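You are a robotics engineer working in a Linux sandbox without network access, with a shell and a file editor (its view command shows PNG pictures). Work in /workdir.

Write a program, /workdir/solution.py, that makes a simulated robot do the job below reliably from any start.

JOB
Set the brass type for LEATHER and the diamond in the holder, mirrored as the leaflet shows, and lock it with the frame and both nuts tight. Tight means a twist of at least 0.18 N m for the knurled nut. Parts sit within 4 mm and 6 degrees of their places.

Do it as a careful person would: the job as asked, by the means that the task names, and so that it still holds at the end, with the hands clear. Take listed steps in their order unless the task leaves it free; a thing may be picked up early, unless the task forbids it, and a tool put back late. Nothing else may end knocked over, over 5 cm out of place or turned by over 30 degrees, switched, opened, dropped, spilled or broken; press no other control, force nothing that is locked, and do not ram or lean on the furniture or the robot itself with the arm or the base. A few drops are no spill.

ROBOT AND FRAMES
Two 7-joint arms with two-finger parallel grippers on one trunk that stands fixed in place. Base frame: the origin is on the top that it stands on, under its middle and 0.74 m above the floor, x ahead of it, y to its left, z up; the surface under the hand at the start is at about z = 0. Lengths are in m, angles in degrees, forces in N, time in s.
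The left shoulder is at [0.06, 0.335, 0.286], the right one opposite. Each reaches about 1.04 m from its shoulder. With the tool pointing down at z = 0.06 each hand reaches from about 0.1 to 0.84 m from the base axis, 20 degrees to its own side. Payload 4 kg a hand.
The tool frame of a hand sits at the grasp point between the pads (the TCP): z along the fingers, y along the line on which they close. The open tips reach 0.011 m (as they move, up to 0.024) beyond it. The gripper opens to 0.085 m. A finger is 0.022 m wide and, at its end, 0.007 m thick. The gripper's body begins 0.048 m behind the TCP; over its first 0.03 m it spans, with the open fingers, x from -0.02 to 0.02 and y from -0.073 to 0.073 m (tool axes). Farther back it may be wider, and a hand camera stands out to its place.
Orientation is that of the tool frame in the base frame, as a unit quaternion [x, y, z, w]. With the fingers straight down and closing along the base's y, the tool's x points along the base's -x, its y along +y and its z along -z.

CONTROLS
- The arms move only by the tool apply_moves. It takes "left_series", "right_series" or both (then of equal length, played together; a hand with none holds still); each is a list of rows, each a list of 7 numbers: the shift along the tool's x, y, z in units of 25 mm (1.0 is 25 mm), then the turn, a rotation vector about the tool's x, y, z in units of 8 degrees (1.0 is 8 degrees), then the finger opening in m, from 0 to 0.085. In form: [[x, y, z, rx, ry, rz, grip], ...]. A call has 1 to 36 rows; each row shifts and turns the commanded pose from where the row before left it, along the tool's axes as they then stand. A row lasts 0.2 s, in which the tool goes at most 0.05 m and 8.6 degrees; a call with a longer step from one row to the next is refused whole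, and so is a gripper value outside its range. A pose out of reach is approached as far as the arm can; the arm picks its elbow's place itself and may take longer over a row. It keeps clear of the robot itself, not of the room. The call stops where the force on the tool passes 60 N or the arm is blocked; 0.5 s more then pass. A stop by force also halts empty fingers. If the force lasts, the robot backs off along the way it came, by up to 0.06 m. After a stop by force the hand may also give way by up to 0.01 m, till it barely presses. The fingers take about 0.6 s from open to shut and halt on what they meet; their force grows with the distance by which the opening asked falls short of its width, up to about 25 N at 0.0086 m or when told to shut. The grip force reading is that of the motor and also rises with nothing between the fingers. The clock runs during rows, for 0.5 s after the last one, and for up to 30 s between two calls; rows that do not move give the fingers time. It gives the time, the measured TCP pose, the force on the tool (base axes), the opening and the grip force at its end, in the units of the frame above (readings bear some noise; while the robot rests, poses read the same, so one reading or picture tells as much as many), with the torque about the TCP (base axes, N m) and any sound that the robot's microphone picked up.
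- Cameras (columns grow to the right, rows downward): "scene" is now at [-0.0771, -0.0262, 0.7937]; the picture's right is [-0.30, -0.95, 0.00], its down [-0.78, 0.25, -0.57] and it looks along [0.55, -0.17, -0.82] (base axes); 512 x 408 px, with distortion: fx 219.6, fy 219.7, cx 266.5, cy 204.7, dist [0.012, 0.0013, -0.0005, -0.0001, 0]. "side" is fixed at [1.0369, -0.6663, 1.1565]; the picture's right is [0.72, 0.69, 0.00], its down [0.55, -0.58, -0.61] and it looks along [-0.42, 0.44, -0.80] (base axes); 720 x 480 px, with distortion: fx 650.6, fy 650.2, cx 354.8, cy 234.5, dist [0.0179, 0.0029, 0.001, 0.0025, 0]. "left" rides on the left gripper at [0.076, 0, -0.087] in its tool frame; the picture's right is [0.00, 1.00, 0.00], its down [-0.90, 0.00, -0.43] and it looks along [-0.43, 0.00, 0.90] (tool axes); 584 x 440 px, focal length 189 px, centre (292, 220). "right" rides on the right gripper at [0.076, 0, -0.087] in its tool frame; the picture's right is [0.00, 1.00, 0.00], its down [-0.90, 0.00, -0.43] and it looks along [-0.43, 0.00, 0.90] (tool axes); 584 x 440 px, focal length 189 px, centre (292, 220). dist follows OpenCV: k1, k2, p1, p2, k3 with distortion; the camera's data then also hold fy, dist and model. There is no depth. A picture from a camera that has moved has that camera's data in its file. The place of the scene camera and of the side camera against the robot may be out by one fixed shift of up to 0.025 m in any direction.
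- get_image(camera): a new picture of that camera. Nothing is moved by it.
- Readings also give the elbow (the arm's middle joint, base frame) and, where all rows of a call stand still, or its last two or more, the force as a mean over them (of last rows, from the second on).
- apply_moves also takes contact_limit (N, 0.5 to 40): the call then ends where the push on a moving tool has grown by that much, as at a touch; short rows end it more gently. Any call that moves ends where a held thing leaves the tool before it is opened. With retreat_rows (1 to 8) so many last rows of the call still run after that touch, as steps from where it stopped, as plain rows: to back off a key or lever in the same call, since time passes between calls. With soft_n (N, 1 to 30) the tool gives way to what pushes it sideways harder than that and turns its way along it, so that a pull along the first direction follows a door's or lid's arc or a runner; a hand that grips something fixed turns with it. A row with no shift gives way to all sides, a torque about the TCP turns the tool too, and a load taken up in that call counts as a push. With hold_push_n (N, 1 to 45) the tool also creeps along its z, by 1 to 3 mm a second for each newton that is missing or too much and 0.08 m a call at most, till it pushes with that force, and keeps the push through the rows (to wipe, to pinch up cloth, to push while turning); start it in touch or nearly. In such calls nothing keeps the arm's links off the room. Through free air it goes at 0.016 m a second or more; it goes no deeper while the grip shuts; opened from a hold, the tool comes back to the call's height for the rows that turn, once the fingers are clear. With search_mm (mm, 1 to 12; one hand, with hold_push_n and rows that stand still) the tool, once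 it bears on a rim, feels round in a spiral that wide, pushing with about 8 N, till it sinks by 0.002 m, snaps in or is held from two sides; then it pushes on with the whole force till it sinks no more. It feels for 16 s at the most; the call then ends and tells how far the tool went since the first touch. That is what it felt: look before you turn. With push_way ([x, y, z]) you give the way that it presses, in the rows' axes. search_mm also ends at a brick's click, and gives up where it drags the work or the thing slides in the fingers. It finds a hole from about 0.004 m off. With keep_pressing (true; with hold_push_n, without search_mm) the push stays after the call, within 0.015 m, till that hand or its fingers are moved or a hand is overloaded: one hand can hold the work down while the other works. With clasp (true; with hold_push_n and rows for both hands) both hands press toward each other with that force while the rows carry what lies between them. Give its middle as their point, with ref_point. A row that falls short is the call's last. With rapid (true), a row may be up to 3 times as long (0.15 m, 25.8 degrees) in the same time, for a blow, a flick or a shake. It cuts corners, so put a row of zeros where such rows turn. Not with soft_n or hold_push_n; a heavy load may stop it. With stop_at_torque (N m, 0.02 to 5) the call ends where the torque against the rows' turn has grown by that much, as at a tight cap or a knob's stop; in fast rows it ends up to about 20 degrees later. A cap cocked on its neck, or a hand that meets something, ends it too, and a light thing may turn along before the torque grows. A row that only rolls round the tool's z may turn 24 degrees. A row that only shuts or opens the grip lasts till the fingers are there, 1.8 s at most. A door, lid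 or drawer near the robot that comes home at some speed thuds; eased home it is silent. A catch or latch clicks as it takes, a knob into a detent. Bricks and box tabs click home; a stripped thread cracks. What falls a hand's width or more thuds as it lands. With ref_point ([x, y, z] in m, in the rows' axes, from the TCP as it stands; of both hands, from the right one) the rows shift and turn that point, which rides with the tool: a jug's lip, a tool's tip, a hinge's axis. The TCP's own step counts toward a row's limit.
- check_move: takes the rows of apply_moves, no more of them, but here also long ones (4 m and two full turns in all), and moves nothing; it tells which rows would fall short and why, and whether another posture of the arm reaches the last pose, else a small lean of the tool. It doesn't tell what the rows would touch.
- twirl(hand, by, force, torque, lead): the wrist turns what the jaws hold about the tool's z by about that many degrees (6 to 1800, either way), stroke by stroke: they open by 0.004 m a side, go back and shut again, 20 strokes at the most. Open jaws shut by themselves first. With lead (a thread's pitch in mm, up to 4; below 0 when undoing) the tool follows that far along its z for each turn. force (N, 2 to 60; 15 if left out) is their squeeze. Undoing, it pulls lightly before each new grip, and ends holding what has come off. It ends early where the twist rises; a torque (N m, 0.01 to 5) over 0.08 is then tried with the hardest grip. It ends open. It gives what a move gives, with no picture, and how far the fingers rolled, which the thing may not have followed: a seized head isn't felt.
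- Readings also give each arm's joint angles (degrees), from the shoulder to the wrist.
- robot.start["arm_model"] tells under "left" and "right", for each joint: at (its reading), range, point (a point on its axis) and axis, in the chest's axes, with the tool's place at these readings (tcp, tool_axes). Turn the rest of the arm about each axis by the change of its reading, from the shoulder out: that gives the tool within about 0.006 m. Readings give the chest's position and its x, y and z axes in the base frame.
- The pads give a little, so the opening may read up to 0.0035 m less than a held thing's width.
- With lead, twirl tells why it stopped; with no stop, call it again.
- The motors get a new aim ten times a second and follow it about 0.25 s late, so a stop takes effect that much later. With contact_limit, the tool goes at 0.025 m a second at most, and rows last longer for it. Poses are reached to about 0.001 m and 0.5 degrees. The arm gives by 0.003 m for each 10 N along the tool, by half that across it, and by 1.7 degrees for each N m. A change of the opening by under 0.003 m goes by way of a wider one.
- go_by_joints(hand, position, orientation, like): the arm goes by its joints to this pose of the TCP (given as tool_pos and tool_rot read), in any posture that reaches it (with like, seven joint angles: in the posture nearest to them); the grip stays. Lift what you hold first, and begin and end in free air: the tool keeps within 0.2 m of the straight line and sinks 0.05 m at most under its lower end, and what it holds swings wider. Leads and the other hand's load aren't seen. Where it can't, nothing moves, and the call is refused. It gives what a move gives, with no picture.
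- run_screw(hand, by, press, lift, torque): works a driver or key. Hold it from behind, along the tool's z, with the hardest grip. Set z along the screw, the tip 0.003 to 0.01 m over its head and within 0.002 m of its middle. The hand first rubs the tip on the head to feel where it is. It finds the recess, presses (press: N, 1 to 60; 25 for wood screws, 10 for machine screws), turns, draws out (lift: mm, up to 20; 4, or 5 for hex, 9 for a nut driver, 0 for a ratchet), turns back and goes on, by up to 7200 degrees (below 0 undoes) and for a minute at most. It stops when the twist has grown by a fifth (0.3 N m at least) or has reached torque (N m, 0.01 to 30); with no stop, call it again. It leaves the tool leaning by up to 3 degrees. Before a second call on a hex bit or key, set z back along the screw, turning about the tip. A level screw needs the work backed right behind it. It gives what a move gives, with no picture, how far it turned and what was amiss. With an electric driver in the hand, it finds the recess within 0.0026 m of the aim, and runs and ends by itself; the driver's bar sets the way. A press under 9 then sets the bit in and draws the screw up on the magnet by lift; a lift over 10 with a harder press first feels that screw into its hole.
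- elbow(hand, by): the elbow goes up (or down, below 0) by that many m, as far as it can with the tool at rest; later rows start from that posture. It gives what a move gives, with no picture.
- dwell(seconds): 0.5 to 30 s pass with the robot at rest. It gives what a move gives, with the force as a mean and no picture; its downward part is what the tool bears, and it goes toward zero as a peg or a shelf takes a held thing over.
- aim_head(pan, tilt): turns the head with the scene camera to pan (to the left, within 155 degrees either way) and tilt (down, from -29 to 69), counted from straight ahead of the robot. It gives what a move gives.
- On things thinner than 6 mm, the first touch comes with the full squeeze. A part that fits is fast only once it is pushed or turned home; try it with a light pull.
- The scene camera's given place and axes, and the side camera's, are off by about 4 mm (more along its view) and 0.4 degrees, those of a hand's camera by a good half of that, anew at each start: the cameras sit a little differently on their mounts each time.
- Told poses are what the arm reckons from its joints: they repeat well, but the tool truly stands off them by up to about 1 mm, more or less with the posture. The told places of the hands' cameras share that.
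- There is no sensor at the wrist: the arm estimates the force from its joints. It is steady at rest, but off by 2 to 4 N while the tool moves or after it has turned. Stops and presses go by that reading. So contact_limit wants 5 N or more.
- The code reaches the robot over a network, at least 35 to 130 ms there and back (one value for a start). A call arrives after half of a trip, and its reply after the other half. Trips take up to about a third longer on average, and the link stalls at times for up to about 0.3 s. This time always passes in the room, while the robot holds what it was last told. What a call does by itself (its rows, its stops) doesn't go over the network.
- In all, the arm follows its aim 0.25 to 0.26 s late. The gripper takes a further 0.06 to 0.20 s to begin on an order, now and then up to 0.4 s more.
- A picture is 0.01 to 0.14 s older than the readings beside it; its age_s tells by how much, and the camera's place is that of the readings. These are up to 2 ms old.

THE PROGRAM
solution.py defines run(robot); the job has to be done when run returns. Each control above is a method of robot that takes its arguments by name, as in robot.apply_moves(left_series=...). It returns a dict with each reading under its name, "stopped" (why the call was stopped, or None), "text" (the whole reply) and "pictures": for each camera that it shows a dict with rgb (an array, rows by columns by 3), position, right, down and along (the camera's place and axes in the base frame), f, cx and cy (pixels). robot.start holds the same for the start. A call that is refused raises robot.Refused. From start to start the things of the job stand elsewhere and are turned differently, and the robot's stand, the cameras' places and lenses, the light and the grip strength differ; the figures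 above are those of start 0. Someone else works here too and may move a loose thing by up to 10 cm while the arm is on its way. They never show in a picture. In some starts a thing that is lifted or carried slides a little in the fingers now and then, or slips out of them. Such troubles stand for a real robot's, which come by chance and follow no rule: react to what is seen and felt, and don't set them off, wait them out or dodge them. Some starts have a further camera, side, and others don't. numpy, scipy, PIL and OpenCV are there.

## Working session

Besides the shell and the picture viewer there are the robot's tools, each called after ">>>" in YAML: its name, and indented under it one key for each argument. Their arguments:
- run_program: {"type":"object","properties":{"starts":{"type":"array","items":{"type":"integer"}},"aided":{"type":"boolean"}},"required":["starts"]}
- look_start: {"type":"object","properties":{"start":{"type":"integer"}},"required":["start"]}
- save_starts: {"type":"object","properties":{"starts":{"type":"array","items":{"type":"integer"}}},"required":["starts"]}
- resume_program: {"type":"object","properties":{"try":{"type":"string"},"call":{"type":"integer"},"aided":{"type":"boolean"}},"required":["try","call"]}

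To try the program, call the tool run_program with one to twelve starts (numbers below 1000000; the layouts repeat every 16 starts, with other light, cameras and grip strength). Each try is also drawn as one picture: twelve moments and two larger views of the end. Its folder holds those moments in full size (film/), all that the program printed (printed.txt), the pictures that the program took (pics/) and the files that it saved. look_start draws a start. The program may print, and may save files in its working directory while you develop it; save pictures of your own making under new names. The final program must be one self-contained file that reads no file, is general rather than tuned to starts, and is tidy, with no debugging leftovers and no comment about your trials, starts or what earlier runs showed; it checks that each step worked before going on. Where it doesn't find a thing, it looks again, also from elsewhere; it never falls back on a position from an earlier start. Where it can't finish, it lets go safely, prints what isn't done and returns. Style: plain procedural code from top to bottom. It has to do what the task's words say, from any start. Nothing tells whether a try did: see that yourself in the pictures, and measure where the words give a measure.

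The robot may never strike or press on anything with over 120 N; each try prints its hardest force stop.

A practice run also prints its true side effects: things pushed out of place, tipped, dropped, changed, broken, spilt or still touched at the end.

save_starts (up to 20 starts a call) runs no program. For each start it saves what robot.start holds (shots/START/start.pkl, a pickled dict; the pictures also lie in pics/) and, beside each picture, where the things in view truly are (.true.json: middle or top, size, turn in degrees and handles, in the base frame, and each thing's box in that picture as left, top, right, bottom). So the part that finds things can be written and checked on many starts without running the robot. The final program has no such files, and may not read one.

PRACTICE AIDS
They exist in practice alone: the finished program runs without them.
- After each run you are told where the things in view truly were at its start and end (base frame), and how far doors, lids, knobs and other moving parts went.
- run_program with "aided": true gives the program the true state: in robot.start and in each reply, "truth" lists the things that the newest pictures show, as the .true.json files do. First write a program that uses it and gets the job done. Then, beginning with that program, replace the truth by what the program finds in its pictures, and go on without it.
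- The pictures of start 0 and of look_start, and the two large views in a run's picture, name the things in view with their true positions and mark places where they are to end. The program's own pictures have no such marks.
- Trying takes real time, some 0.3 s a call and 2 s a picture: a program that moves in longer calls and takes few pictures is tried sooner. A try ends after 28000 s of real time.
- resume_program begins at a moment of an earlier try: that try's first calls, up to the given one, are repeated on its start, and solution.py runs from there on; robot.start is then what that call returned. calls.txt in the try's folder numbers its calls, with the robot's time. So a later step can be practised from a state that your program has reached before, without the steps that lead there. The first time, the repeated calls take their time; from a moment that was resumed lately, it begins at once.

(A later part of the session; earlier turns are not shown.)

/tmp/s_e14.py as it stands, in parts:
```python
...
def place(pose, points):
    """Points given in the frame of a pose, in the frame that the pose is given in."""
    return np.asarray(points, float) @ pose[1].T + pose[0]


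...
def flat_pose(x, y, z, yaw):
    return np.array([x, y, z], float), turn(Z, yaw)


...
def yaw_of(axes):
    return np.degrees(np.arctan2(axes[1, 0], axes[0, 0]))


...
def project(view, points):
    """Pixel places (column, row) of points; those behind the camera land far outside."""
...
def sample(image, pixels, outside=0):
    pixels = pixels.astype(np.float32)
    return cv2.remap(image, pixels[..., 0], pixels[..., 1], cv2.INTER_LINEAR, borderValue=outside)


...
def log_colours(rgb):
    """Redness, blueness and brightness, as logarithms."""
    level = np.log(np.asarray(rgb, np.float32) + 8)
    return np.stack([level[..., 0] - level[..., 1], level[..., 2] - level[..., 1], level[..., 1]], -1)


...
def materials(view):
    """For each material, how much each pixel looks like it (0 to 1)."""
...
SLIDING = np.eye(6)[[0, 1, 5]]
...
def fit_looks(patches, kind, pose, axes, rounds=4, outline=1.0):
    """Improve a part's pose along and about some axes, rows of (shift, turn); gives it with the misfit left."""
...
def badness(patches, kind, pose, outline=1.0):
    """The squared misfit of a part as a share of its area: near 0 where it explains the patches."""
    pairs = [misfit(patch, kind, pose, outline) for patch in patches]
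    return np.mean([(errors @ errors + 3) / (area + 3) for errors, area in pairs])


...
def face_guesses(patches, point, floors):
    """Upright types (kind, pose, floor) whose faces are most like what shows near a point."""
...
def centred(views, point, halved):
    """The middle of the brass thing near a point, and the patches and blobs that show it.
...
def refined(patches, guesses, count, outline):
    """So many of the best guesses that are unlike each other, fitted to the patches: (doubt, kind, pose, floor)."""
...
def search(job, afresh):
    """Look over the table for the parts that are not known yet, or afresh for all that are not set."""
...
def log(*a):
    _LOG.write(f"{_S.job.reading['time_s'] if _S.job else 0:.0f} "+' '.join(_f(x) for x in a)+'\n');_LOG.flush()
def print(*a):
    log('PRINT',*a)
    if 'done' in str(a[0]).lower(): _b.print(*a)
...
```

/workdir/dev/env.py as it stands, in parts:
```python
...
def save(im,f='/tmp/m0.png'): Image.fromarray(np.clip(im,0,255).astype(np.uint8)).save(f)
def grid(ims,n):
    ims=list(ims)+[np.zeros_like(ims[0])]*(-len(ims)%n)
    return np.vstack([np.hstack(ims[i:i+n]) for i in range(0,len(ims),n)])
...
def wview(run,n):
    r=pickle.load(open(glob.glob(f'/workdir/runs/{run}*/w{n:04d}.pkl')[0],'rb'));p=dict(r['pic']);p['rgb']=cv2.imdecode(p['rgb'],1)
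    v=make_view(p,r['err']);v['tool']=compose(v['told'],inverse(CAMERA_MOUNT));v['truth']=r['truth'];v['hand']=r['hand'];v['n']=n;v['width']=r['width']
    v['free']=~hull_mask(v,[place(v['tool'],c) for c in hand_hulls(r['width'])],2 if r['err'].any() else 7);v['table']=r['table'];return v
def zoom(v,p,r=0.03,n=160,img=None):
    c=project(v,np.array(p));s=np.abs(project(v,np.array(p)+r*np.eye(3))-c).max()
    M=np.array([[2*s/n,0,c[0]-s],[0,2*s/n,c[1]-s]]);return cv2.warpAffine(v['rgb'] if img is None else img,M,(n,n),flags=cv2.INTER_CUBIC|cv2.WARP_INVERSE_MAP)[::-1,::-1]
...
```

>>> run_program:
  starts: [64,65,66,67,68,69,70,71,72,74]
  aided: true

```text
start 64: the program ran to its end; ended at 1383 s after 599 calls; force stops 0; side effects: none; picture: runs/023_start64/film.png
truly, at the start (base frame, m): letter l type middle [0.457, 0.032, 0.012], turned -116.0 degrees; letter e type middle [0.267, -0.296, 0.012], turned -114.0 degrees; letter a type middle [0.164, 0.033, 0.021], turned -6.0 degrees; letter t type middle [0.472, -0.179, 0.012], turned 156.0 degrees; letter h type middle [0.49, -0.122, 0.012], turned -7.0 degrees; letter e type middle [0.228, 0.167, 0.012], turned -50.0 degrees; letter r type middle [0.316, -0.138, 0.012], turned -178.0 degrees; diamond type middle [0.389, 0.099, 0.012], turned 61.0 degrees; locking frame middle [0.806, -0.092, 0.024], turned 98.0 degrees; knurled nut middle [0.665, 0.058, 0.012], turned 111.0 degrees; knurled nut middle [0.903, 0.013, 0.021], turned 6.0 degrees; leaflet middle [0.618, 0.264, 0.133], turned -7.0 degrees; type board middle [0.2, -0.012, 0.005], turned 0.0 degrees; letter n type middle [0.174, -0.074, 0.021], turned -2.0 degrees; letter f type middle [0.122, -0.012, 0.021],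 turned 5.0 degrees
truly, at the end (base frame, m): letter l type middle [0.562, -0.043, 0.036], turned 0.0 degrees; letter e type middle [0.547, -0.042, 0.036], turned 0.0 degrees; letter a type middle [0.529, -0.043, 0.036], turned 0.0 degrees; letter t type middle [0.509, -0.042, 0.036], turned 0.0 degrees; letter h type middle [0.491, -0.043, 0.036], turned 0.0 degrees; letter e type middle [0.474, -0.042, 0.036], turned 0.0 degrees; letter r type middle [0.455, -0.042, 0.036], turned 0.0 degrees; diamond type middle [0.438, -0.043, 0.036], turned 0.0 degrees; locking frame middle [0.5, -0.042, 0.035], turned 180.0 degrees; knurled nut middle [0.395, -0.042, 0.048], turned 80.0 degrees; knurled nut middle [0.605, -0.042, 0.048], turned -90.0 degrees
Done: the type is set and locked.

start 65: the program ran to its end; ended at 1488 s after 688 calls; force stops 0; side effects: none; picture: runs/023_start65/film.png
truly, at the start (base frame, m): letter l type middle [0.303, -0.009, 0.021], turned 22.0 degrees; letter e type middle [0.126, -0.105, 0.021], turned -82.0 degrees; letter a type middle [0.551, 0.053, 0.012], turned 99.0 degrees; letter t type middle [0.12, 0.102, 0.012], turned -89.0 degrees; letter h type middle [0.347, -0.106, 0.012], turned -73.0 degrees; letter e type middle [0.52, -0.188, 0.012], turned 54.0 degrees; letter r type middle [0.551, -0.133, 0.012], turned 77.0 degrees; diamond type middle [0.421, 0.07, 0.012], turned 121.0 degrees; locking frame middle [0.735, 0.045, 0.024], turned 82.0 degrees; knurled nut middle [0.786, -0.02, 0.021], turned -151.0 degrees; knurled nut middle [0.949, -0.108, 0.012], turned 107.0 degrees; leaflet middle [0.48, 0.316, 0.133], turned -2.0 degrees; letter n type middle [0.177, -0.112, 0.021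], turned -1.0 degrees; type board middle [0.203, -0.05, 0.005], turned 1.0 degrees
truly, at the end (base frame, m): letter l type middle [0.562, -0.043, 0.036], turned 0.0 degrees; letter e type middle [0.547, -0.042, 0.036], turned 0.0 degrees; letter a type middle [0.529, -0.043, 0.036], turned 0.0 degrees; letter t type middle [0.51, -0.043, 0.036], turned 0.0 degrees; letter h type middle [0.492, -0.043, 0.036], turned 0.0 degrees; letter e type middle [0.475, -0.043, 0.036], turned 0.0 degrees; letter r type middle [0.456, -0.043, 0.036], turned 0.0 degrees; diamond type middle [0.438, -0.043, 0.036], turned 180.0 degrees; locking frame middle [0.499, -0.043, 0.035], turned -180.0 degrees; knurled nut middle [0.605, -0.042, 0.048], turned -64.0 degrees; knurled nut middle [0.395, -0.042, 0.048], turned -132.0 degrees
Done: the type is set and locked.

start 66: the program ran to its end; ended at 1353 s after 613 calls; force stops 0; side effects: none; picture: runs/023_start66/film.png
truly, at the start (base frame, m): letter l type middle [0.01, -0.125, 0.012], turned -74.0 degrees; letter e type middle [0.412, 0.099, 0.012], turned 151.0 degrees; letter a type middle [0.176, 0.213, 0.012], turned -110.0 degrees; letter t type middle [0.16, -0.198, 0.012], turned -95.0 degrees; letter h type middle [0.217, 0.134, 0.012], turned -167.0 degrees; letter e type middle [0.175, 0.034, 0.021], turned 156.0 degrees; letter r type middle [0.09, 0.032, 0.021], turned -105.0 degrees; diamond type middle [0.506, 0.122, 0.012], turned 97.0 degrees; locking frame middle [0.802, -0.08, 0.024], turned 101.0 degrees; knurled nut middle [0.558, 0.158, 0.012], turned 17.0 degrees; knurled nut middle [0.559, 0.08, 0.012], turned -144.0 degrees; leaflet middle [0.49, 0.311, 0.133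], turned 2.0 degrees; letter n type middle [0.169, -0.082, 0.021], turned 0.0 degrees; type board middle [0.193, -0.019, 0.005], turned 2.0 degrees; letter f type middle [0.115, -0.021, 0.021], turned 7.0 degrees
truly, at the end (base frame, m): letter l type middle [0.563, -0.043, 0.036], turned 0.0 degrees; letter e type middle [0.475, -0.043, 0.036], turned 0.0 degrees; letter a type middle [0.529, -0.043, 0.036], turned 0.0 degrees; letter t type middle [0.51, -0.043, 0.036], turned 0.0 degrees; letter h type middle [0.492, -0.042, 0.036], turned 180.0 degrees; letter e type middle [0.547, -0.043, 0.036], turned 0.0 degrees; letter r type middle [0.456, -0.043, 0.036], turned 0.0 degrees; diamond type middle [0.439, -0.043, 0.036], turned 179.0 degrees; locking frame middle [0.501, -0.043, 0.035], turned -180.0 degrees; knurled nut middle [0.605, -0.042, 0.048], turned -41.0 degrees; knurled nut middle [0.395, -0.042, 0.048], turned -133.0 degrees
Done: the type is set and locked.

start 67: the program ran to its end; ended at 1233 s after 508 calls; force stops 0; side effects: none; picture: runs/023_start67/film.png
truly, at the start (base frame, m): letter l type middle [0.295, -0.209, 0.012], turned -19.0 degrees; letter e type middle [0.345, 0.054, 0.012], turned -155.0 degrees; letter a type middle [0.244, -0.203, 0.012], turned 21.0 degrees; letter t type middle [0.108, 0.08, 0.021], turned 65.0 degrees; letter h type middle [0.256, 0.158, 0.012], turned 138.0 degrees; letter e type middle [0.46, 0.111, 0.012], turned -82.0 degrees; letter r type middle [0.435, -0.163, 0.012], turned 143.0 degrees; diamond type middle [0.054, -0.124, 0.012], turned 161.0 degrees; locking frame middle [0.791, -0.005, 0.024], turned 101.0 degrees; knurled nut middle [0.594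, 0.176, 0.012], turned -33.0 degrees; knurled nut middle [0.659, -0.171, 0.012], turned -69.0 degrees; leaflet middle [0.434, 0.323, 0.133], turned -3.0 degrees; type board middle [0.2, -0.012, 0.005], turned 0.0 degrees; letter n type middle [0.174, -0.074, 0.021], turned -2.0 degrees; letter f type middle [0.122, -0.012, 0.021], turned 5.0 degrees
truly, at the end (base frame, m): letter l type middle [0.563, -0.042, 0.036], turned 0.0 degrees; letter e type middle [0.474, -0.042, 0.036], turned 0.0 degrees; letter a type middle [0.529, -0.042, 0.036], turned 0.0 degrees; letter t type middle [0.51, -0.042, 0.036], turned 0.0 degrees; letter h type middle [0.492, -0.042, 0.036], turned 180.0 degrees; letter e type middle [0.547, -0.042, 0.036], turned 0.0 degrees; letter r type middle [0.456, -0.042, 0.036], turned 0.0 degrees; diamond type middle [0.439, -0.042, 0.036], turned 180.0 degrees; locking frame middle [0.5, -0.041, 0.035], turned -180.0 degrees; knurled nut middle [0.605, -0.042, 0.048], turned 160.0 degrees; knurled nut middle [0.395, -0.042, 0.048], turned -89.0 degrees
Done: the type is set and locked.

start 68: the program ran to its end; ended at 1636 s after 775 calls; force stops 0; side effects: none; picture: runs/023_start68/film.png
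truly, at the start (base frame, m): letter l type middle [0.281, -0.131, 0.008], turned 63.0 degrees; letter e type middle [0.194, -0.171, 0.012], turned -127.0 degrees; letter a type middle [0.55, 0.034, 0.012], turned -147.0 degrees; letter t type middle [0.134, 0.046, 0.021], turned 114.0 degrees; letter h type middle [0.455, 0.096, 0.012], turned -77.0 degrees; letter e type middle [0.504, 0.101, 0.012], turned 23.0 degrees; letter r type middle [0.215, -0.236, 0.012], turned -59.0 degrees; diamond type middle [0.243, 0.19, 0.012], turned 78.0 degrees; locking frame middle [0.797, 0.028, 0.024], turned 57.0 degrees; knurled nut middle [0.518, -0.231, 0.012], turned 14.0 degrees; knurled nut middle [0.797, -0.113, 0.021], turned -18.0 degrees; leaflet middle [0.568, 0.307, 0.133], turned -4.0 degrees; type board middle [0.2, -0.012, 0.005], turned 0.0 degrees; letter n type middle [0.174, -0.074, 0.021], turned -2.0 degrees; letter f type middle [0.122, -0.012, 0.021], turned 5.0 degrees
truly, at the end (base frame, m): letter l type middle [0.562, -0.042, 0.036], turned 0.0 degrees; letter e type middle [0.475, -0.042, 0.036], turned 0.0 degrees; letter a type middle [0.529, -0.042, 0.036], turned 0.0 degrees; letter t type middle [0.51, -0.042, 0.036], turned 0.0 degrees; letter h type middle [0.492, -0.042, 0.036], turned 0.0 degrees; letter e type middle [0.547, -0.042, 0.036], turned 0.0 degrees; letter r type middle [0.456, -0.041, 0.036], turned 0.0 degrees; diamond type middle [0.439, -0.042, 0.036], turned 0.0 degrees; locking frame middle [0.501, -0.041, 0.035], turned 0.0 degrees; knurled nut middle [0.395, -0.042, 0.048], turned 35.0 degrees; knurled nut middle [0.605, -0.042, 0.048], turned -51.0 degrees
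Done: the type is set and locked.

start 69: the program ran to its end; ended at 1654 s after 808 calls; force stops 0; side effects: none; picture: runs/023_start69/film.png
truly, at the start (base frame, m): letter l type middle [0.339, -0.004, 0.008], turned 130.0 degrees; letter e type middle [0.581, -0.159, 0.012], turned -20.0 degrees; letter a type middle [0.1, 0.052, 0.021], turned 150.0 degrees; letter t type middle [0.467, 0.058, 0.012], turned -138.0 degrees; letter h type middle [0.381, 0.063, 0.012], turned -147.0 degrees; letter e type middle [0.159, -0.222, 0.012], turned -117.0 degrees; letter r type middle [0.086, -0.131, 0.012], turned -156.0 degrees; diamond type middle [0.044, -0.088, 0.012], turned 177.0 degrees; locking frame middle [0.744, -0.093, 0.024], turned 99.0 degrees; knurled nut middle [0.591, -0.212, 0.012], turned -88.0 degrees; knurled nut middle [0.868, 0.083, 0.012], turned -102.0 degrees; leaflet middle [0.492, 0.325, 0.133], turned 0.0 degrees; letter n type middle [0.174, -0.074, 0.021], turned -2.0 degrees; type board middle [0.2, -0.012, 0.005], turned 0.0 degrees; letter f type middle [0.122, -0.012, 0.021], turned 5.0 degrees
truly, at the end (base frame, m): letter l type middle [0.562, -0.043, 0.036], turned 0.0 degrees; letter e type middle [0.475, -0.042, 0.036], turned 0.0 degrees; letter a type middle [0.529, -0.042, 0.036], turned 0.0 degrees; letter t type middle [0.51, -0.042, 0.036], turned 0.0 degrees; letter h type middle [0.492, -0.042, 0.036], turned -180.0 degrees; letter e type middle [0.547, -0.042, 0.036], turned 0.0 degrees; letter r type middle [0.456, -0.042, 0.036], turned 0.0 degrees; diamond type middle [0.439, -0.041, 0.036], turned 180.0 degrees; locking frame middle [0.499, -0.042, 0.035], turned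 180.0 degrees; knurled nut middle [0.605, -0.042, 0.048], turned -98.0 degrees; knurled nut middle [0.395, -0.042, 0.048], turned -65.0 degrees
Done: the type is set and locked.

start 70: the program ran to its end; ended at 1294 s after 538 calls; force stops 0; side effects: none; picture: runs/023_start70/film.png
truly, at the start (base frame, m): letter l type middle [0.406, -0.005, 0.012], turned 63.0 degrees; letter e type middle [0.285, -0.256, 0.012], turned 135.0 degrees; letter a type middle [0.297, 0.08, 0.021], turned -132.0 degrees; letter t type middle [-0.041, -0.116, 0.012], turned -23.0 degrees; letter h type middle [0.426, -0.115, 0.012], turned -21.0 degrees; letter e type middle [0.328, -0.327, 0.012], turned 169.0 degrees; letter r type middle [0.495, -0.118, 0.012], turned -28.0 degrees; diamond type middle [0.191, -0.151, 0.012], turned 9.0 degrees; locking frame middle [0.558, -0.512, 0.024], turned 48.0 degrees; knurled nut middle [0.566, -0.304, 0.012], turned 137.0 degrees; knurled nut middle [0.54, -0.176, 0.012], turned -73.0 degrees; leaflet middle [0.673, -0.068, 0.133], turned -50.0 degrees; type board middle [0.217, 0.038, 0.005], turned -39.0 degrees
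truly, at the end (base frame, m): letter l type middle [0.439, -0.286, 0.036], turned -45.0 degrees; letter e type middle [0.428, -0.274, 0.036], turned -45.0 degrees; letter a type middle [0.415, -0.262, 0.036], turned -45.0 degrees; letter t type middle [0.402, -0.248, 0.036], turned -45.0 degrees; letter h type middle [0.389, -0.236, 0.036], turned -45.0 degrees; letter e type middle [0.377, -0.223, 0.036], turned -45.0 degrees; letter r type middle [0.363, -0.21, 0.036], turned -45.0 degrees; diamond type middle [0.35, -0.197, 0.036], turned -44.0 degrees; locking frame middle [0.395, -0.242, 0.035], turned -45.0 degrees; knurled nut middle [0.32, -0.168, 0.048], turned -174.0 degrees; knurled nut middle [0.469, -0.316, 0.048], turned -150.0 degrees
Done: the type is set and locked.

start 71: the program ran to its end; ended at 1705 s after 828 calls; force stops 2, the hardest at 60 N; side effects: none; picture: runs/023_start71/film.png
truly, at the start (base frame, m): letter l type middle [0.237, -0.189, 0.012], turned -169.0 degrees; letter e type middle [0.474, 0.063, 0.012], turned 69.0 degrees; letter a type middle [0.146, 0.123, 0.01], turned -122.0 degrees; letter t type middle [0.5, -0.138, 0.012], turned -80.0 degrees; letter h type middle [0.387, -0.256, 0.012], turned 35.0 degrees; letter e type middle [0.197, 0.034, 0.021], turned -92.0 degrees; letter r type middle [0.316, 0.235, 0.012], turned -40.0 degrees; diamond type middle [0.402, 0.045, 0.012], turned -84.0 degrees; locking frame middle [0.805, -0.077, 0.024], turned 75.0 degrees; knurled nut middle [0.644, 0.099, 0.012], turned -107.0 degrees; knurled nut middle [0.614, -0.142, 0.012], turned -113.0 degrees; leaflet middle [0.577, 0.273, 0.133], turned 1.0 degrees; type board middle [0.206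, 0.004, 0.005], turned -4.0 degrees; letter n type middle [0.175, -0.057, 0.021], turned -6.0 degrees; letter f type middle [0.128, 0.009, 0.021], turned 1.0 degrees
truly, at the end (base frame, m): letter l type middle [0.562, -0.043, 0.036], turned 0.0 degrees; letter e type middle [0.475, -0.042, 0.036], turned 0.0 degrees; letter a type middle [0.529, -0.042, 0.036], turned 0.0 degrees; letter t type middle [0.51, -0.042, 0.036], turned 0.0 degrees; letter h type middle [0.492, -0.042, 0.036], turned 0.0 degrees; letter e type middle [0.547, -0.042, 0.036], turned 0.0 degrees; letter r type middle [0.456, -0.042, 0.036], turned 0.0 degrees; diamond type middle [0.439, -0.042, 0.036], turned -1.0 degrees; locking frame middle [0.501, -0.042, 0.035], turned 0.0 degrees; knurled nut middle [0.395, -0.042, 0.048], turned -155.0 degrees; knurled nut middle [0.605, -0.042, 0.048], turned 18.0 degrees
Done: the type is set and locked.

start 72: the program ran to its end; ended at 715 s after 441 calls; force stops 0; side effects: none; picture: runs/023_start72/film.png
truly, at the start (base frame, m): letter l type middle [0.028, -0.183, 0.012], turned 43.0 degrees; letter e type middle [0.257, 0.114, 0.012], turned -46.0 degrees; letter a type middle [0.137, -0.245, 0.012], turned 175.0 degrees; letter t type middle [0.391, -0.104, 0.012], turned 96.0 degrees; letter h type middle [0.096, -0.17, 0.012], turned -75.0 degrees; letter e type middle [0.328, -0.071, 0.012], turned -1.0 degrees; letter r type middle [0.141, 0.121, 0.012], turned -118.0 degrees; diamond type middle [0.202, -0.219, 0.012], turned -76.0 degrees; locking frame middle [0.574, -0.467, 0.024], turned 66.0 degrees; knurled nut middle [0.678, -0.262, 0.012], turned 145.0 degrees; knurled nut middle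 [0.718, -0.446, 0.021], turned 31.0 degrees; leaflet middle [0.534, 0.032, 0.133], turned -58.0 degrees; frame rest middle [0.611, -0.483, 0.011], turned -24.0 degrees; type board middle [0.204, -0.008, 0.005], turned -45.0 degrees
truly, at the end (base frame, m): letter l type middle [0.028, -0.183, 0.012], turned 43.0 degrees; letter e type middle [0.257, 0.114, 0.012], turned -46.0 degrees; letter a type middle [0.137, -0.245, 0.012], turned 175.0 degrees; letter t type middle [0.391, -0.104, 0.012], turned 96.0 degrees; letter h type middle [0.096, -0.17, 0.012], turned -75.0 degrees; letter e type middle [0.328, -0.071, 0.012], turned -1.0 degrees; letter r type middle [0.141, 0.121, 0.012], turned -118.0 degrees; diamond type middle [0.202, -0.219, 0.012], turned -76.0 degrees; locking frame middle [0.574, -0.467, 0.024], turned 66.0 degrees; knurled nut middle [0.678, -0.262, 0.012], turned 145.0 degrees; knurled nut middle [0.718, -0.446, 0.021], turned 31.0 degrees
Not done: setting the letter L, setting the letter E, setting the letter A, setting the letter T, setting the letter H, setting the letter E, setting the letter R, setting the diamond, setting the frame, setting the nut, setting the nut

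start 74: the program ran to its end; ended at 1211 s after 526 calls; force stops 0; side effects: none; picture: runs/023_start74/film.png
truly, at the start (base frame, m): letter l type middle [0.449, 0.161, 0.012], turned -102.0 degrees; letter e type middle [0.745, 0.453, 0.021], turned -67.0 degrees; letter a type middle [0.51, 0.498, 0.012], turned 3.0 degrees; letter t type middle [0.595, 0.238, 0.012], turned 106.0 degrees; letter h type middle [0.533, 0.206, 0.012], turned -87.0 degrees; letter e type middle [0.47, 0.631, 0.012], turned -52.0 degrees; letter r type middle [0.382, 0.431, 0.012], turned 23.0 degrees; diamond type middle [0.305, 0.319, 0.012], turned 43.0 degrees; locking frame middle [0.263, 0.036, 0.024], turned -39.0 degrees; knurled nut middle [0.083, -0.076, 0.012], turned -169.0 degrees; knurled nut middle [0.111, 0.127, 0.012], turned 19.0 degrees; letter n type middle [0.63, 0.49, 0.021], turned -133.0 degrees; frame rest middle [0.238, 0.005, 0.011], turned -129.0 degrees; type board middle [0.66, 0.429, 0.005], turned -131.0 degrees; leaflet middle [0.686, 0.11, 0.133], turned -141.0 degrees; letter f type middle [0.711, 0.488, 0.021], turned -126.0 degrees
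truly, at the end (base frame, m): letter l type middle [0.35, 0.198, 0.036], turned -135.0 degrees; letter e type middle [0.361, 0.209, 0.036], turned -135.0 degrees; letter a type middle [0.374, 0.221, 0.036], turned -135.0 degrees; letter t type middle [0.387, 0.235, 0.036], turned -135.0 degrees; letter h type middle [0.4, 0.248, 0.036], turned -135.0 degrees; letter e type middle [0.412, 0.26, 0.036], turned -135.0 degrees; letter r type middle [0.425, 0.273, 0.036], turned -135.0 degrees; diamond type middle [0.439, 0.287, 0.036], turned 45.0 degrees; locking frame middle [0.394, 0.242, 0.035], turned 45.0 degrees; knurled nut middle [0.469, 0.316, 0.048], turned -177.0 degrees; knurled nut middle [0.32, 0.168, 0.048], turned -28.0 degrees
Done: the type is set and locked.
```

```bash
cd /workdir; grep -v "^[0-9]* recognise" runs/023_start72/log.txt | cut -c1-220 | head -40; grep recognise runs/023_start72/log.txt | head -16 | cut -c1-200; echo; grep -n -B12 -A8 "STOPPED" runs/023_start71/log.txt | grep -v "seat \[" | cut -c1-220 | head -90
```

```text
33 fit_camera 3 [-0.8 2.4 0 0 0 0.3] [-2.42 0.783 4.9 0.108 0.143 -0.12] 0.996 cpu 1.48
56 fit_camera 4 [-1.1 1 0 0 0 -0.4] [-1.01 -0.166 -0.831 0.173 -0.0366 0.144] 0.99 cpu 2.13
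56 holder [395 -242 0] -45.1 (right left)
56 search False
96 survey (20 25 27 29 31 33 35 37) ([385 -98] [254 113] [326 -67] [145 119] [149 46] [143 -34] [201 -210] [99 -161] [138 -232] [26 -175] [678 -264] [725 -446])
106 fit_frame (39 41 43) (([0.575 -0.464 0.0235] [0.423 -0.906 0 0.906 0.423 0 0 0 1])) [574 -468 23.5] 66.4 tilt 0 0.995 (frame off [-0.4 1.1 0.5] 66 0) cpu 0.913
106 find_frame 43 (([574 -468 23.5] 66.4 0.0045 (frame off [-0.4 1.1 0.5] 66 0))) cpu 2.43
227 search True
258 survey (125 127 129 131 133 135 137 139) ([144 122] [149 46] [143 -34] [98 -160] [254 116] [391 -94] [28 -178] [135 -240] [198 -217] [327 -80] [677 -264] [725 -447])
268 fit_frame (141 143 145) (([0.575 -0.464 0.0235] [0.423 -0.906 0 0.906 0.423 0 0 0 1])) [574 -468 23.5] 66.4 tilt 0 0.991 (frame off [-0.4 1.2 0.5] 66 0) cpu 0.843
268 find_frame 145 (([574 -468 23.5] 66.4 0.00901 (frame off [-0.4 1.2 0.5] 66 0))) cpu 2.17
382 search True
418 survey (230 232 234 236 238 240 242 244) ([147 116] [149 47] [33 -173] [142 -34] [98 -160] [252 109] [138 -233] [201 -211] [324 -66] [385 -98] [678 -264] [725 -446])
428 fit_frame (246 248 250) (([0.575 -0.464 0.0235] [0.423 -0.906 0 0.906 0.423 0 0 0 1])) [574 -468 23.5] 66.4 tilt 0 0.995 (frame off [-0.2 1.3 0.5] 66 0) cpu 0.835
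428 find_frame 250 (([574 -468 23.5] 66.4 0.0045 (frame off [-0.2 1.3 0.5] 66 0))) cpu 2.22
546 search True
573 survey (331 333 335 337 339 341 343 345) ([146 121] [149 47] [32 -174] [142 -34] [97 -160] [251 109] [138 -234] [201 -212] [324 -67] [384 -98] [680 -264] [718 -445])
582 fit_frame (347 349 351) (([0.575 -0.47 0.0235] [0.423 -0.906 0 0.906 0.423 0 0 0 1])) [574 -468 23.5] 66.5 tilt 0 1 (frame off [-0.4 1.2 0.5] 66 0) cpu 0.841
582 find_frame 351 (([574 -468 23.5] 66.5 0 (frame off [-0.4 1.2 0.5] 66 0))) cpu 2.34
715 PRINT Not done: setting the letter L, setting the letter E, setting the letter A, setting the letter T, setting the letter H, setting the letter E, setting the letter R, setting the diamond, setting the frame, settin
715 end cpu 103 calls 441
116 recognise (45 47 49) [678 -264 16] ((nut 0.058 0 -4 1) (nut 0.121 0 36 0) (nut 0.121 0 -159 0)) (nut off [-0.8 1.6 0.5] 145 0) cpu 1.83
124 recognise (51 53 55) [385 -97.5 16] ((T 0.096 0 96 1) (T 0.194 0 -84 1) (L 0.265 0 -83 1)) (T off [-1.3 1 0] 96 0) cpu 1.33
139 recognise (59 61 63) [201 -210 16] ((D 0.128 0 105 1) (D 0.128 0 -75 1) (F 0.284 0 149 1)) (D off [-0.4 0.6 0] -76 0) cpu 1.15
148 recognise (65 67 69) [143 -33.5 16] ((N 0.049 0.009 133 1) (N 0.049 0.009 -47 1) (E 0.331 0.009 159 1)) (N off [-1 0.1 0] -47 0) cpu 1.16
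156 recognise (71 73 75) [326 -66.9 16] ((E 0.109 0 0 1) (H 0.317 0 90 1) (T 0.366 0 -102 1)) (E off [-0.9 0.7 0] -1 0) cpu 1.02
167 recognise (77 79 81) [254 113 16] ((E 0.098 0 -45 1) (F 0.141 0 -47 1) (E 0.367 0.009 -44 1)) (E off [-1.3 0.7 0] -46 0) cpu 1.27
178 recognise (83 85 87) [149 46.4 16] ((F 0.081 0.009 -41 1) (R 0.226 0.009 -41 1) (L 0.389 0.009 171 1)) (F off [-1.5 0.4 0] -40 0) cpu 1.3
187 recognise (89 91 93) [145 119 16] ((R 0.081 0 -118 1) (F 0.196 0 -117 1) (E 0.332 0 109 1)) (R off [-1.1 0.3 0] -118 0) cpu 1.16
199 recognise (97 99 101) [99 -161 16] ((H 0.107 0 104 1) (H 0.107 0 -76 1) (N 0.21 0 76 1)) (H off [0.3 0.3 0] -75 0) cpu 1.09
207 recognise (103 105 107) [138 -232 16] ((A 0.086 0 175 1) (A 0.162 0 -65 1) (D 0.261 0 121 1)) (A off [0.1 -0.4 0] 175 0) cpu 1.09
213 recognise (109 111 113) [25.7 -175 16] ((nut 0.199 0 5 -1) (nut 0.204 0 -21 -1) (D 0.209 0 -1 0)) (L off [2.2 0.1 0.5] 43 0) cpu 2.57
227 recognise (117 119 121) [725 -446 16] ((nut 0.025 0.009 -3 1) (nut 0.118 0.009 -167 0) (nut 0.119 0.009 38 0)) (nut off [-0.1 1.1 0.5] 31 0) cpu 1.42
278 recognise (147 149 151) [677 -264 16] ((nut 0.053 0 7 1) (nut 0.121 0 -167 0) (nut 0.122 0 57 0)) (nut off [-0.9 1.8 0.5] 145 0) cpu 1.53
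285 recognise (153 155 157) [391 -94.1 16] ((T 0.105 0 96 1) (T 0.2 0 -83 1) (L 0.268 0 -81 1)) (T off [-1.1 1 0] 96 0) cpu 0.994
295 recognise (159 161 163) [327 -79.5 16] ((E 0.086 0 -1 1) (L 0.3 0 88 1) (E 0.374 0.009 0 1)) (E off [-1.4 0.5 0] -1 0) cpu 0.949
306 recognise (167 169 171) [198 -217 16] ((D 0.13 0 104 1) (D 0.13 0 -76 1) (E 0.29 0 -130 1)) (D off [-0.2 0.6 0] -76 0) cpu 0.912

50-426 == plan H [387 -256 12] skip 0 (right seat lean 0 to [492 -42.1 36]) cpu 0.0369
51-431 sighted 255 H  [-0.7 -0.4 0 0 0 1.5] 0.0802 (H off [-0.1 0.3 0] 35 0)
52-449 press [-0.2 0 0.2] 0.004 stop (-1 0 1.7) w 19.2 33.9
53-450 insert ok [-0.2 0 0.2]
55-452 == plan E [475 62.7 12] skip 0 (right seat lean 0 to [474 -42.1 36]) cpu 0.0363
56-457 sighted 274 E  [-0.6 -0.2 0 0 0 -0.2] 0.0671 (E off [-0.9 1 0] 69 0)
57-475 press [0.1 -0.2 -0.4] 0.004  (-2.1 0.1 6) w 18.8 33.4
58-475 insert ok [0.1 -0.1 -0.4]
60-478 == plan R [317 235 12] skip 0 (right move lean 40 to [500 -152 12]) cpu 3.24
61-489 sighted 295 R  [0.2 -0.2 0 0 0 -0.3] 0.0992 (R off [-0.6 -0.1 0] -40 0)
62:498 STOPPED 501 go_by_joints stopped (right hand): the held thing left the tool; the commanded pose ([613 15.3 854] [515 -124 110])
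63-498 SOUND (heard: thud)
64-501 TRAVEL FAILED right [50.8 38.5 2 119 -96 -42.2 33] [47.8 39.5 0 118 -105 -40.5 34.8]
65-501 PRINT The letter R slipped out of the fingers.
66-501 LOOK AGAIN R [466 -34 85.9]
67-520 recognise (314 316 318) [385 132 16] ((A 0.097 0 -76 0) (A 0.099 0 103 0) (T 0.104 0 -77 0)) (R off [-0.5 1 1] 105 90) cpu 1.78
68-520 BRING FAILED
69-520 check_line 6
70-528 sighted 320 L seat NONE 0.0893 (L off [1 0.9 0] 0 0)
--
77-528 == plan A [386 131 10] skip 0 (right turn lean -33 to [500 57.9 12]) cpu 2.69
78-535 sighted 327 A  [0 0 0 0 0 0] 0.157 (R off [-0.5 1 1] 105 90)
79-545 refused go_by_joints it found no way there; nothing moved
80-545 refused go_by_joints it found no way there; nothing moved
81-561 press [-0.3 0.4 2.1] 0.005 stop (-0.3 0.9 1.3) w 18.8 34.1
82-563 look at A [500 57.9 12]
83-578 recognise (351 353 355) [500 57.9 12] ((R 0.089 0 -16 1) (F 0.191 0 -16 1) (E 0.351 0 -157 1)) (R off [0.1 -0.2 0] -16 0) cpu 1.09
84-578 == plan R [501 58.2 12] skip 0 (right seat lean 0 to [455 -42.2 36]) cpu 0.0358
85-582 sighted 358 R  [-1 -0.2 0 0 0 0.1] 0.0762 (R off [1.2 -0.2 0] -16 0)
86:586 STOPPED 588 apply_moves stopped in row 6 (right hand): the held thing left the tool; the comma ([613 15.3 853] [498 58.9 90.3])
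87-588 PRINT The letter R slipped out of the fingers.
88-589 LOOK AGAIN R [500 58.2 12]
89-604 recognise (373 375 377) [491 48.2 16] ((R 0.103 0 -25 1) (F 0.21 0 -26 1) (E 0.326 0 -162 1)) (R off [-0.3 0.2 0] -26 0) cpu 1.29
90-604 TAKE FAILED
91-604 BRING FAILED
92-604 check_line 6
93-610 sighted 379 L seat NONE 0.41 (L off [1 0.9 0] 0 0)
--
164-809 BRING FAILED
165-809 check_line 8
174-815 == plan frame [554 54 2.5] skip 1 (right seat lean -15 to [500 -42.1 34.5]) cpu 0.455
175-822 sighted 529 frame  [0.2 0.3 0 0 0 0] 0.886 (frame off [-0.4 0.3 0.5] -5 180)
176:827 STOPPED 829 apply_moves stopped in row 6 (right hand): the held thing left the tool; the comma ([613 15.3 853] [564 52.8 76.8])
177-830 PRINT The frame slipped out of the fingers.
178-831 LOOK AGAIN frame [553 53.7 2.5]
179-848 fit_frame (544 546 548) (([0.56 0.0539 0.0055] [-0.996 -0.0872 0 0.0872 -0.996 0 0 0 1])) [558 52.7 2.5] 175 tilt 0 1 (frame off [-0.7 0.3 0.5] -5 180) cpu 0.785
180-848 find_frame 548 (([558 52.7 2.5] 175 0 (frame off [-0.7 0.3 0.5] -5 180))) cpu 1.64
181-848 TAKE FAILED
182-848 BRING FAILED
183-848 check_line 8
--
195-880 insert ok [0.5 -0.1 2.3]
197-883 == plan nut [614 -142 11.5] skip 0 (right seat lean 0 to [395 -42.3 48]) cpu 0.667
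198-886 sighted 576 nut  [0.4 -0.2 0 0 0 0] 0.0774 (nut off [-0.8 0.4 0.5] -113 0)
199-900 CHAOS drop nut end [395 -41.9 127]
200-901 PRINT The nut slipped out of the fingers.
201-901 LOOK AGAIN nut [450 -67 98.1]
202-915 recognise (595 597 599) [388 -30 36] ((nut 0.137 0.048 26 0.4) (nut 0.139 0.048 53 0) (nut 0.148 0.048 49 0.4)) (nut off [1.4 -2.9 -5.1] -71 0) cpu 3.26
203-915 BRING FAILED
204-915 check_line 9
205-915 == plan nut [394 -39.1 60.1] skip 0 (right turn lean -26 to [500 57.9 11.5]) cpu 3.08
206-925 sighted 602 nut  [0 0 0 0 0 0] 0.172 (nut off [1.4 -2.9 -5.1] -71 0)
207:929 STOPPED 930 apply_moves stopped in row 5 (right hand): the held thing left the tool; the comma ([613 15.4 853] [404 -54.7 106])
208-931 PRINT The nut slipped out of the fingers.
209-932 LOOK AGAIN nut [394 -39.1 60.1]
210-947 recognise (617 619 621) [399 -33.3 36] ((nut 0.132 0.048 -36 0.4) (nut 0.136 0.048 1 0) (nut 0.144 0.048 -119 0)) (nut off [-1.9 -2.5 -6.1] -81 0) cpu 3.38
211-947 TAKE FAILED
212-947 BRING FAILED
213-947 check_line 9
214-947 == plan nut [397 -39.5 60.1] skip 1 (left turn lean -26 to [440 -152 11.5]) cpu 2.8
215-964 sighted 627 nut  [0 0 0 0 0 0] 0.152 (nut off [-1.9 -2.5 -6.1] -81 0)
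216:968 STOPPED 970 apply_moves stopped in row 5 (left hand): the force on the tool passed its limit a ([390 -49.1 82.7] [699 -335 854])
217:971 STOPPED 974 go_by_joints stopped (left hand): the held thing left the tool; the commanded pose  ([391 -44.3 113] [699 -335 854])
218-974 TRAVEL FAILED left [61.9 44.7 -0.9 83.2 26 66.4 50.6] [60.2 42 0 113 -48.1 -21.4 27.7]
219-974 PRINT The nut slipped out of the fingers.
220-974 LOOK AGAIN nut [393 -43.2 100]
221-995 recognise (646 648 650) [390 -34.3 36] ((nut 0.131 0.048 26 0.4) (nut 0.133 0.048 45 0.4) (nut 0.158 0.048 -60 0)) (nut off [1.3 -2.8 -6.1] -81 0) cpu 3.28
222-995 BRING FAILED
223-995 check_line 9
224-995 == plan nut [394 -39.2 60.1] skip 1 (right turn lean -33 to [500 -152 11.5]) cpu 3.11
225-1005 sighted 653 nut  [0 0 0 0 0 0] 0.172 (nut off [1.3 -2.8 -6.1] -81 0)
226:1010 STOPPED 1011 apply_moves stopped in row 4 (right hand): the force on the tool passed its limit  ([613 15.1 852] [400 -52.2 81])
227:1012 STOPPED 1016 go_by_joints stopped (right hand): the arm was blocked; the commanded pose is now t ([614 15.7 852] [398 -45.5 79.9])
228-1016 TRAVEL FAILED right [30.9 38.2 7.4 104 -33.7 49 -44.2] [45.2 38.1 0 114 -117 -39.1 46]
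229-1020 CHAOS drop nut end [397 -44.5 79.3]
230:1021 STOPPED 1024 go_by_joints stopped (right hand): the arm was blocked; the commanded pose is now t ([613 15.4 852] [395 -41.7 79.3])
231-1024 TRAVEL FAILED right [43 38.3 16.4 102 -28.7 50.6 -43.4] [45.2 38.1 0 114 -117 -39.1 46]
232:1025 STOPPED 1027 go_by_joints stopped (right hand): the arm was blocked; the commanded pose is now t ([614 16.3 852] [393 -39.5 79.2])
233-1027 TRAVEL FAILED right [52 39.4 23.1 99.9 -25 52.4 -40.5] [45.2 38.1 0 114 -117 -39.1 46]
234-1030 press [0.3 -0.4 24.2] 0 stop (-0.8 -0.6 1.3) w 25.2 33.3
```

```bash
cd /workdir; grep -h recognise runs/023_start72/log.txt | grep "L off" | cut -c1-200;grep -h recognise runs/02[12]_start{40,56}/log.txt | grep "L off" | cut -c1-200 | head -4; ./py <<E
ims=[]
L=[l for l in open('/workdir/runs/023_start72/log.txt') if 'recognise' in l and 'L off' in l]
for l in L[:2]:
    for n in re.search(r'\(([\d ]+)\)',l)[1].split():
        v=wview('023_start72',int(n));ims.append(zoom(v,(.028,-.183,.012),0.035,260));ims.append(zoom(v,(.028,-.183,.012),0.035,260,np.dstack([materials(v)['brass']*255]*2+[v['free']*120.])))
        print(v['hand'],v['pose'][0],project(v,np.array((.028,-.183,.012))))
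save(grid(ims,6))
E
```

```text
213 recognise (109 111 113) [25.7 -175 16] ((nut 0.199 0 5 -1) (nut 0.204 0 -21 -1) (D 0.209 0 -1 0)) (L off [2.2 0.1 0.5] 43 0) cpu 2.57
361 recognise (207 209 211) [27.6 -178 16] ((nut 0.194 0 3 -1) (nut 0.198 0 -19 -1) (D 0.209 0 0 0)) (L off [2.4 0.2 0.5] 43 0) cpu 2.63
532 recognise (316 318 320) [32.7 -173 16] ((nut 0.194 0 2 -1) (nut 0.198 0 3 -1) (D 0.214 0 175 0)) (L off [2.4 0.2 0.5] 43 0) cpu 2.56
688 recognise (421 423 425) [32 -174 16] ((nut 0.193 0 -22 -1) (nut 0.193 0 -25 -1) (nut 0.196 0 -15 -1)) (L off [2.6 0.1 0.5] 43 0) cpu 2.59
223 recognise (113 115 117) [25.4 -175 16] ((L 0.089 0 42 1) (L 0.379 0.009 -139 1) (L 0.463 0 -139 1)) (L off [0.7 0.6 0] 43 0) cpu 1.06
284 recognise (143 145 147) [465 -172 12] ((L 0.1 0 120 1) (L 0.28 0 -58 1) (L 0.309 0 -69 1)) (L off [0.1 0.8 0] 121 0) cpu 1.08
233 recognise (128 130 132) [25.5 -176 16] ((L 0.093 0 41 1) (T 0.298 0 42 1) (R 0.349 0 -138 1)) (L off [1 0.8 0] 43 0) cpu 0.903
303 recognise (162 164 166) [8.7 -190 16] ((D 0.087 0 -125 0) (D 0.087 0 55 0) (L 0.091 0 52 0)) (L off [-1.6 -0.1 1.5] -160 90) cpu 1.41
right [ 0.146 -0.222  0.192] [325.973 206.383]
right [ 0.21  -0.177  0.192] [287.123 165.073]
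right [ 0.146 -0.131  0.192] [246.316 207.118]
right [ 0.148 -0.224  0.192] [328.52 205.55]
right [ 0.213 -0.179  0.192] [288.255 164.865]
right [ 0.149 -0.134  0.192] [248.922 205.985]
```

View /tmp/m0.png

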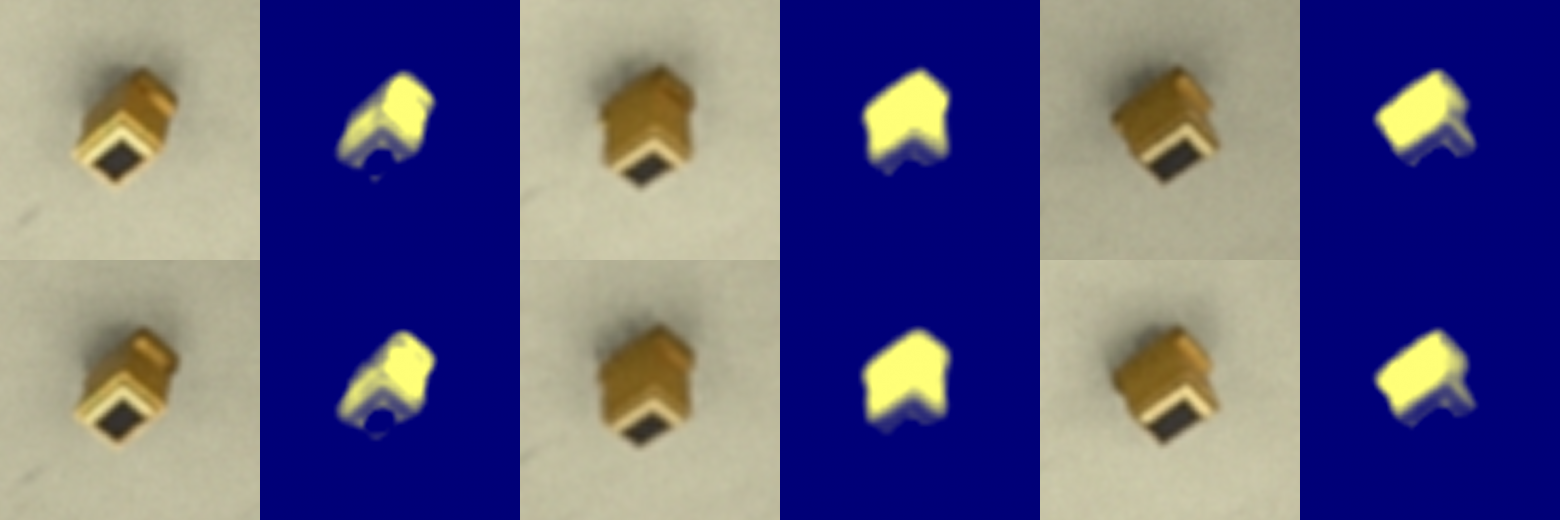

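```bash
cd /workdir; ./py <<E
V=[wview('023_start72',n) for n in (109,111,113)];p=np.array([.0257,-.175,.016])
mid,found=centred(V,p,False);P=[f[0] for f in found];print(mid)
T=flat_pose(.028,-.183,.012,43)
q=fit_looks(P,'L',T,SLIDING,4,0.);print(q[0],yaw_of(q[1]),[badness([x],'L',q,o) for x in P for o in (0,1)])
q=fit_looks(P,'L',T,SLIDING,4,1.);print(q[0],yaw_of(q[1]),[badness([x],'L',q,o) for x in P for o in (0,1)])
G=face_guesses(P,mid,(0,.009))
for g in sorted(G,key=lambda g:badness(P,*g[:2],0.))[:8]: print(g[0],g[1][0],round(yaw_of(g[1][1])),g[2],badness(P,*g[:2],0.))
for r in refined(P,G,4,0.): print(r[0],r[1],r[2][0],yaw_of(r[2][1]))
for v in V:
    c=log_colours(v['rgb'])-v['table'];px=project(v,place(T,[(.0045,0,.012),(.0045,.004,.012),(0,-.0065,.012),(.0075,-.004,.005),(0,-.0095,.0)]))
    print(sample(c,px[None])[0].round(2).tolist(),v['table'])
E
```

```text
[ 0.036 -0.182  0.016]
[ 0.028 -0.182  0.012] 39.595738261653224 [np.float32(0.037762772), np.float32(0.0898414), np.float32(0.040437575), np.float32(0.12870242), np.float32(0.05380472), np.float32(0.121225856)]
[ 0.027 -0.182  0.012] 48.222025852315404 [np.float32(0.073925205), np.float32(0.104031056), np.float32(0.06953407), np.float32(0.09079877), np.float32(0.06003139), np.float32(0.099261805)]
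F [ 0.038 -0.184  0.012] 180 0 0.08633462
R [ 0.033 -0.187  0.012] -130 0 0.088883795
T [ 0.029 -0.176  0.012] 40 0 0.08949357
R [ 0.032 -0.187  0.012] -140 0 0.093174756
T [ 0.032 -0.18   0.012] -150 0 0.096284986
H [ 0.031 -0.179  0.012] 120 0 0.0979614
H [ 0.031 -0.179  0.012] -60 0 0.0979614
H [ 0.031 -0.187  0.012] 50 0 0.09830165
0.3989979922771454 F [ 0.038 -0.184  0.012] 180.0
0.3321385085582733 R [ 0.033 -0.186  0.012] -131.51808958449075
0.31157001852989197 T [ 0.029 -0.176  0.012] 40.0
0.25515565276145935 T [ 0.032 -0.18   0.012] -147.34684043734356
[[0.029999999329447746, -0.1899999976158142, 0.17000000178813934], [0.03999999910593033, -0.1899999976158142, 0.14000000059604645], [0.07999999821186066, -0.2800000011920929, 0.15000000596046448], [0.18000000715255737, -0.5400000214576721, -0.33000001311302185], [0.28999999165534973, -0.9599999785423279, -0.5400000214576721]] [ 0.015 -0.157  5.17 ]
[[0.09000000357627869, -0.1899999976158142, 0.019999999552965164], [0.09000000357627869, -0.20000000298023224, 0.0], [0.10999999940395355, -0.25, 0.009999999776482582], [0.23999999463558197, -0.7900000214576721, -0.5299999713897705], [0.25999999046325684, -0.75, -0.550000011920929]] [ 0.015 -0.159  5.226]
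[[0.07999999821186066, -0.1899999976158142, -0.029999999329447746], [0.09000000357627869, -0.1899999976158142, -0.0], [0.09000000357627869, -0.2199999988079071, 0.11999999731779099], [0.25999999046325684, -0.8700000047683716, -0.6200000047683716], [0.23000000417232513, -0.5, -0.38999998569488525]] [ 0.016 -0.161  5.112]
```

```bash
cd /workdir
cat dev/t_rec.py; cat dev/recs.py
```

```text
import sys,re,glob,time
exec(open('/workdir/dev/env.py').read())
from multiprocessing import Pool
def todo(runs):
    out=[]
    for f in sorted(sum([glob.glob(f'/workdir/runs/{r}*/log.txt') for r in runs],[])):
        for l in open(f):
            m=re.match(r'\d+ recognise \(([\d ]+)()\) \[(\S+) (\S+) (\S+)\]',l)
            if m: out.append((f.split('/')[-2],[int(n) for n in m[1].split()],np.array([float(m[i]) for i in (3,4,5)])/1000,open(f).read()))
    return out
def one(c):
    run,ns,p,txt=c;V=[wview(run,n) for n in ns]
    m=re.search(r'holder \[(\S+) (\S+) \S+\] (\S+)',txt)
    on=m and (np.abs(local(flat_pose(float(m[1])/1000,float(m[2])/1000,0,float(m[3])),p)[:2])<[.145,.05]).all()
    if on and 'H' not in os.environ: return None
    t0=time.process_time();R=recognise(V,p,HOLDER_FLOORS if on else (0.0,BOARD_TOP));dt=time.process_time()-t0
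    q=R[0][2][0] if R and R[0][0]<HOPELESS else p
    T=[t for t in V[-1]['truth'] if 'centre' in t and kind_of(t['name']) in SHAPES and np.linalg.norm(t['centre'][:2]-q[:2])<0.03]
    T=min(T,key=lambda t:np.linalg.norm(t['centre']-q)) if T else None
    desc=f"{run} {ns} {[(r[1],round(float(r[0]),3),r[3],round(yaw_of(r[2][1])),round(float(r[2][1][2,2]),1)) for r in R[:3]]}"
    if T is None: return ('none',R[0][0] if R else 9,dt,desc,bool(R) and R[0][0]<HOPELESS)
    k=kind_of(T['name']);tilt=T.get('tilt') or 0
    if not R: return ('miss',9,dt,desc+k,True)
    d,kind,pose,_=R[0];off=np.abs(T['centre']-pose[0]).max()*1000
    mt=np.degrees(np.arccos(np.clip(pose[1][2,2],-1,1)))
    same=(kind==k if tilt<20 or k=='nut' else kind!='nut')
    tiltok=abs(mt-tilt)<22 or abs(180-mt-tilt)<22 and k!='nut' and tilt>20
    cls='nut' if k=='nut' else 'up' if tilt<20 else 'lying'
    rival=[r[0] for r in R if (r[1]!=kind if cls!='lying' else r[1]=='nut' or r[2][1][2,2]>.9) or cls=='nut' and abs(r[2][1][2,2]-pose[1][2,2])>.5]
    mar=min(rival,default=1)-d
    return (cls,d,dt,desc+f" truth {k} tilt {tilt} off {off:.1f} margin {mar:.2f}",not(same and tiltok and off<3.5 and d<0.16 and mar>0.02))
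C=todo(sys.argv[1:])
with Pool(2) as P: out=[o for o in P.map(one,C,4) if o]
for o in out:
    if o[4]: print(o[0],o[3])
for c in ('up','nut','lying','none'):
    d=[o[1] for o in out if o[0]==c]
    if d: print(c,len(d),np.percentile(d,[0,50,90,99,100]),'cpu',np.mean([o[2] for o in out if o[0]==c]))
import sys,re,glob
n=0
for f in sorted(sum([glob.glob(f'/workdir/runs/{r}*/log.txt') for r in sys.argv[1:]],[])):
    for l in open(f):
        m=re.match(r'(\d+) recognise \(([\d ]+)\) \[(.*?)\] \((\((\w+) (\S+) (\S+) (\S+) (\S+)\))?(.*)\) \((\w+) off \[(.*?)\] (\S+) (\S+)\)',l)
        if not m: continue
        n+=1
        if not m[4]: print(f.split('/')[-2],l[:150].strip());continue
        off=max(abs(float(x)) for x in m[12].split());tilt=float(m[14]) if m[14]!='None' else 0
        lying=tilt>20 and m[11]!='nut'
        ok=(m[5]==m[11] or lying and m[5]!='nut' and float(m[9])<.9) and off<3 and float(m[6])<0.15
        if not ok: print(f.split('/')[-2],re.sub(r' cpu.*','',l.strip())[:200])
print(n)
```

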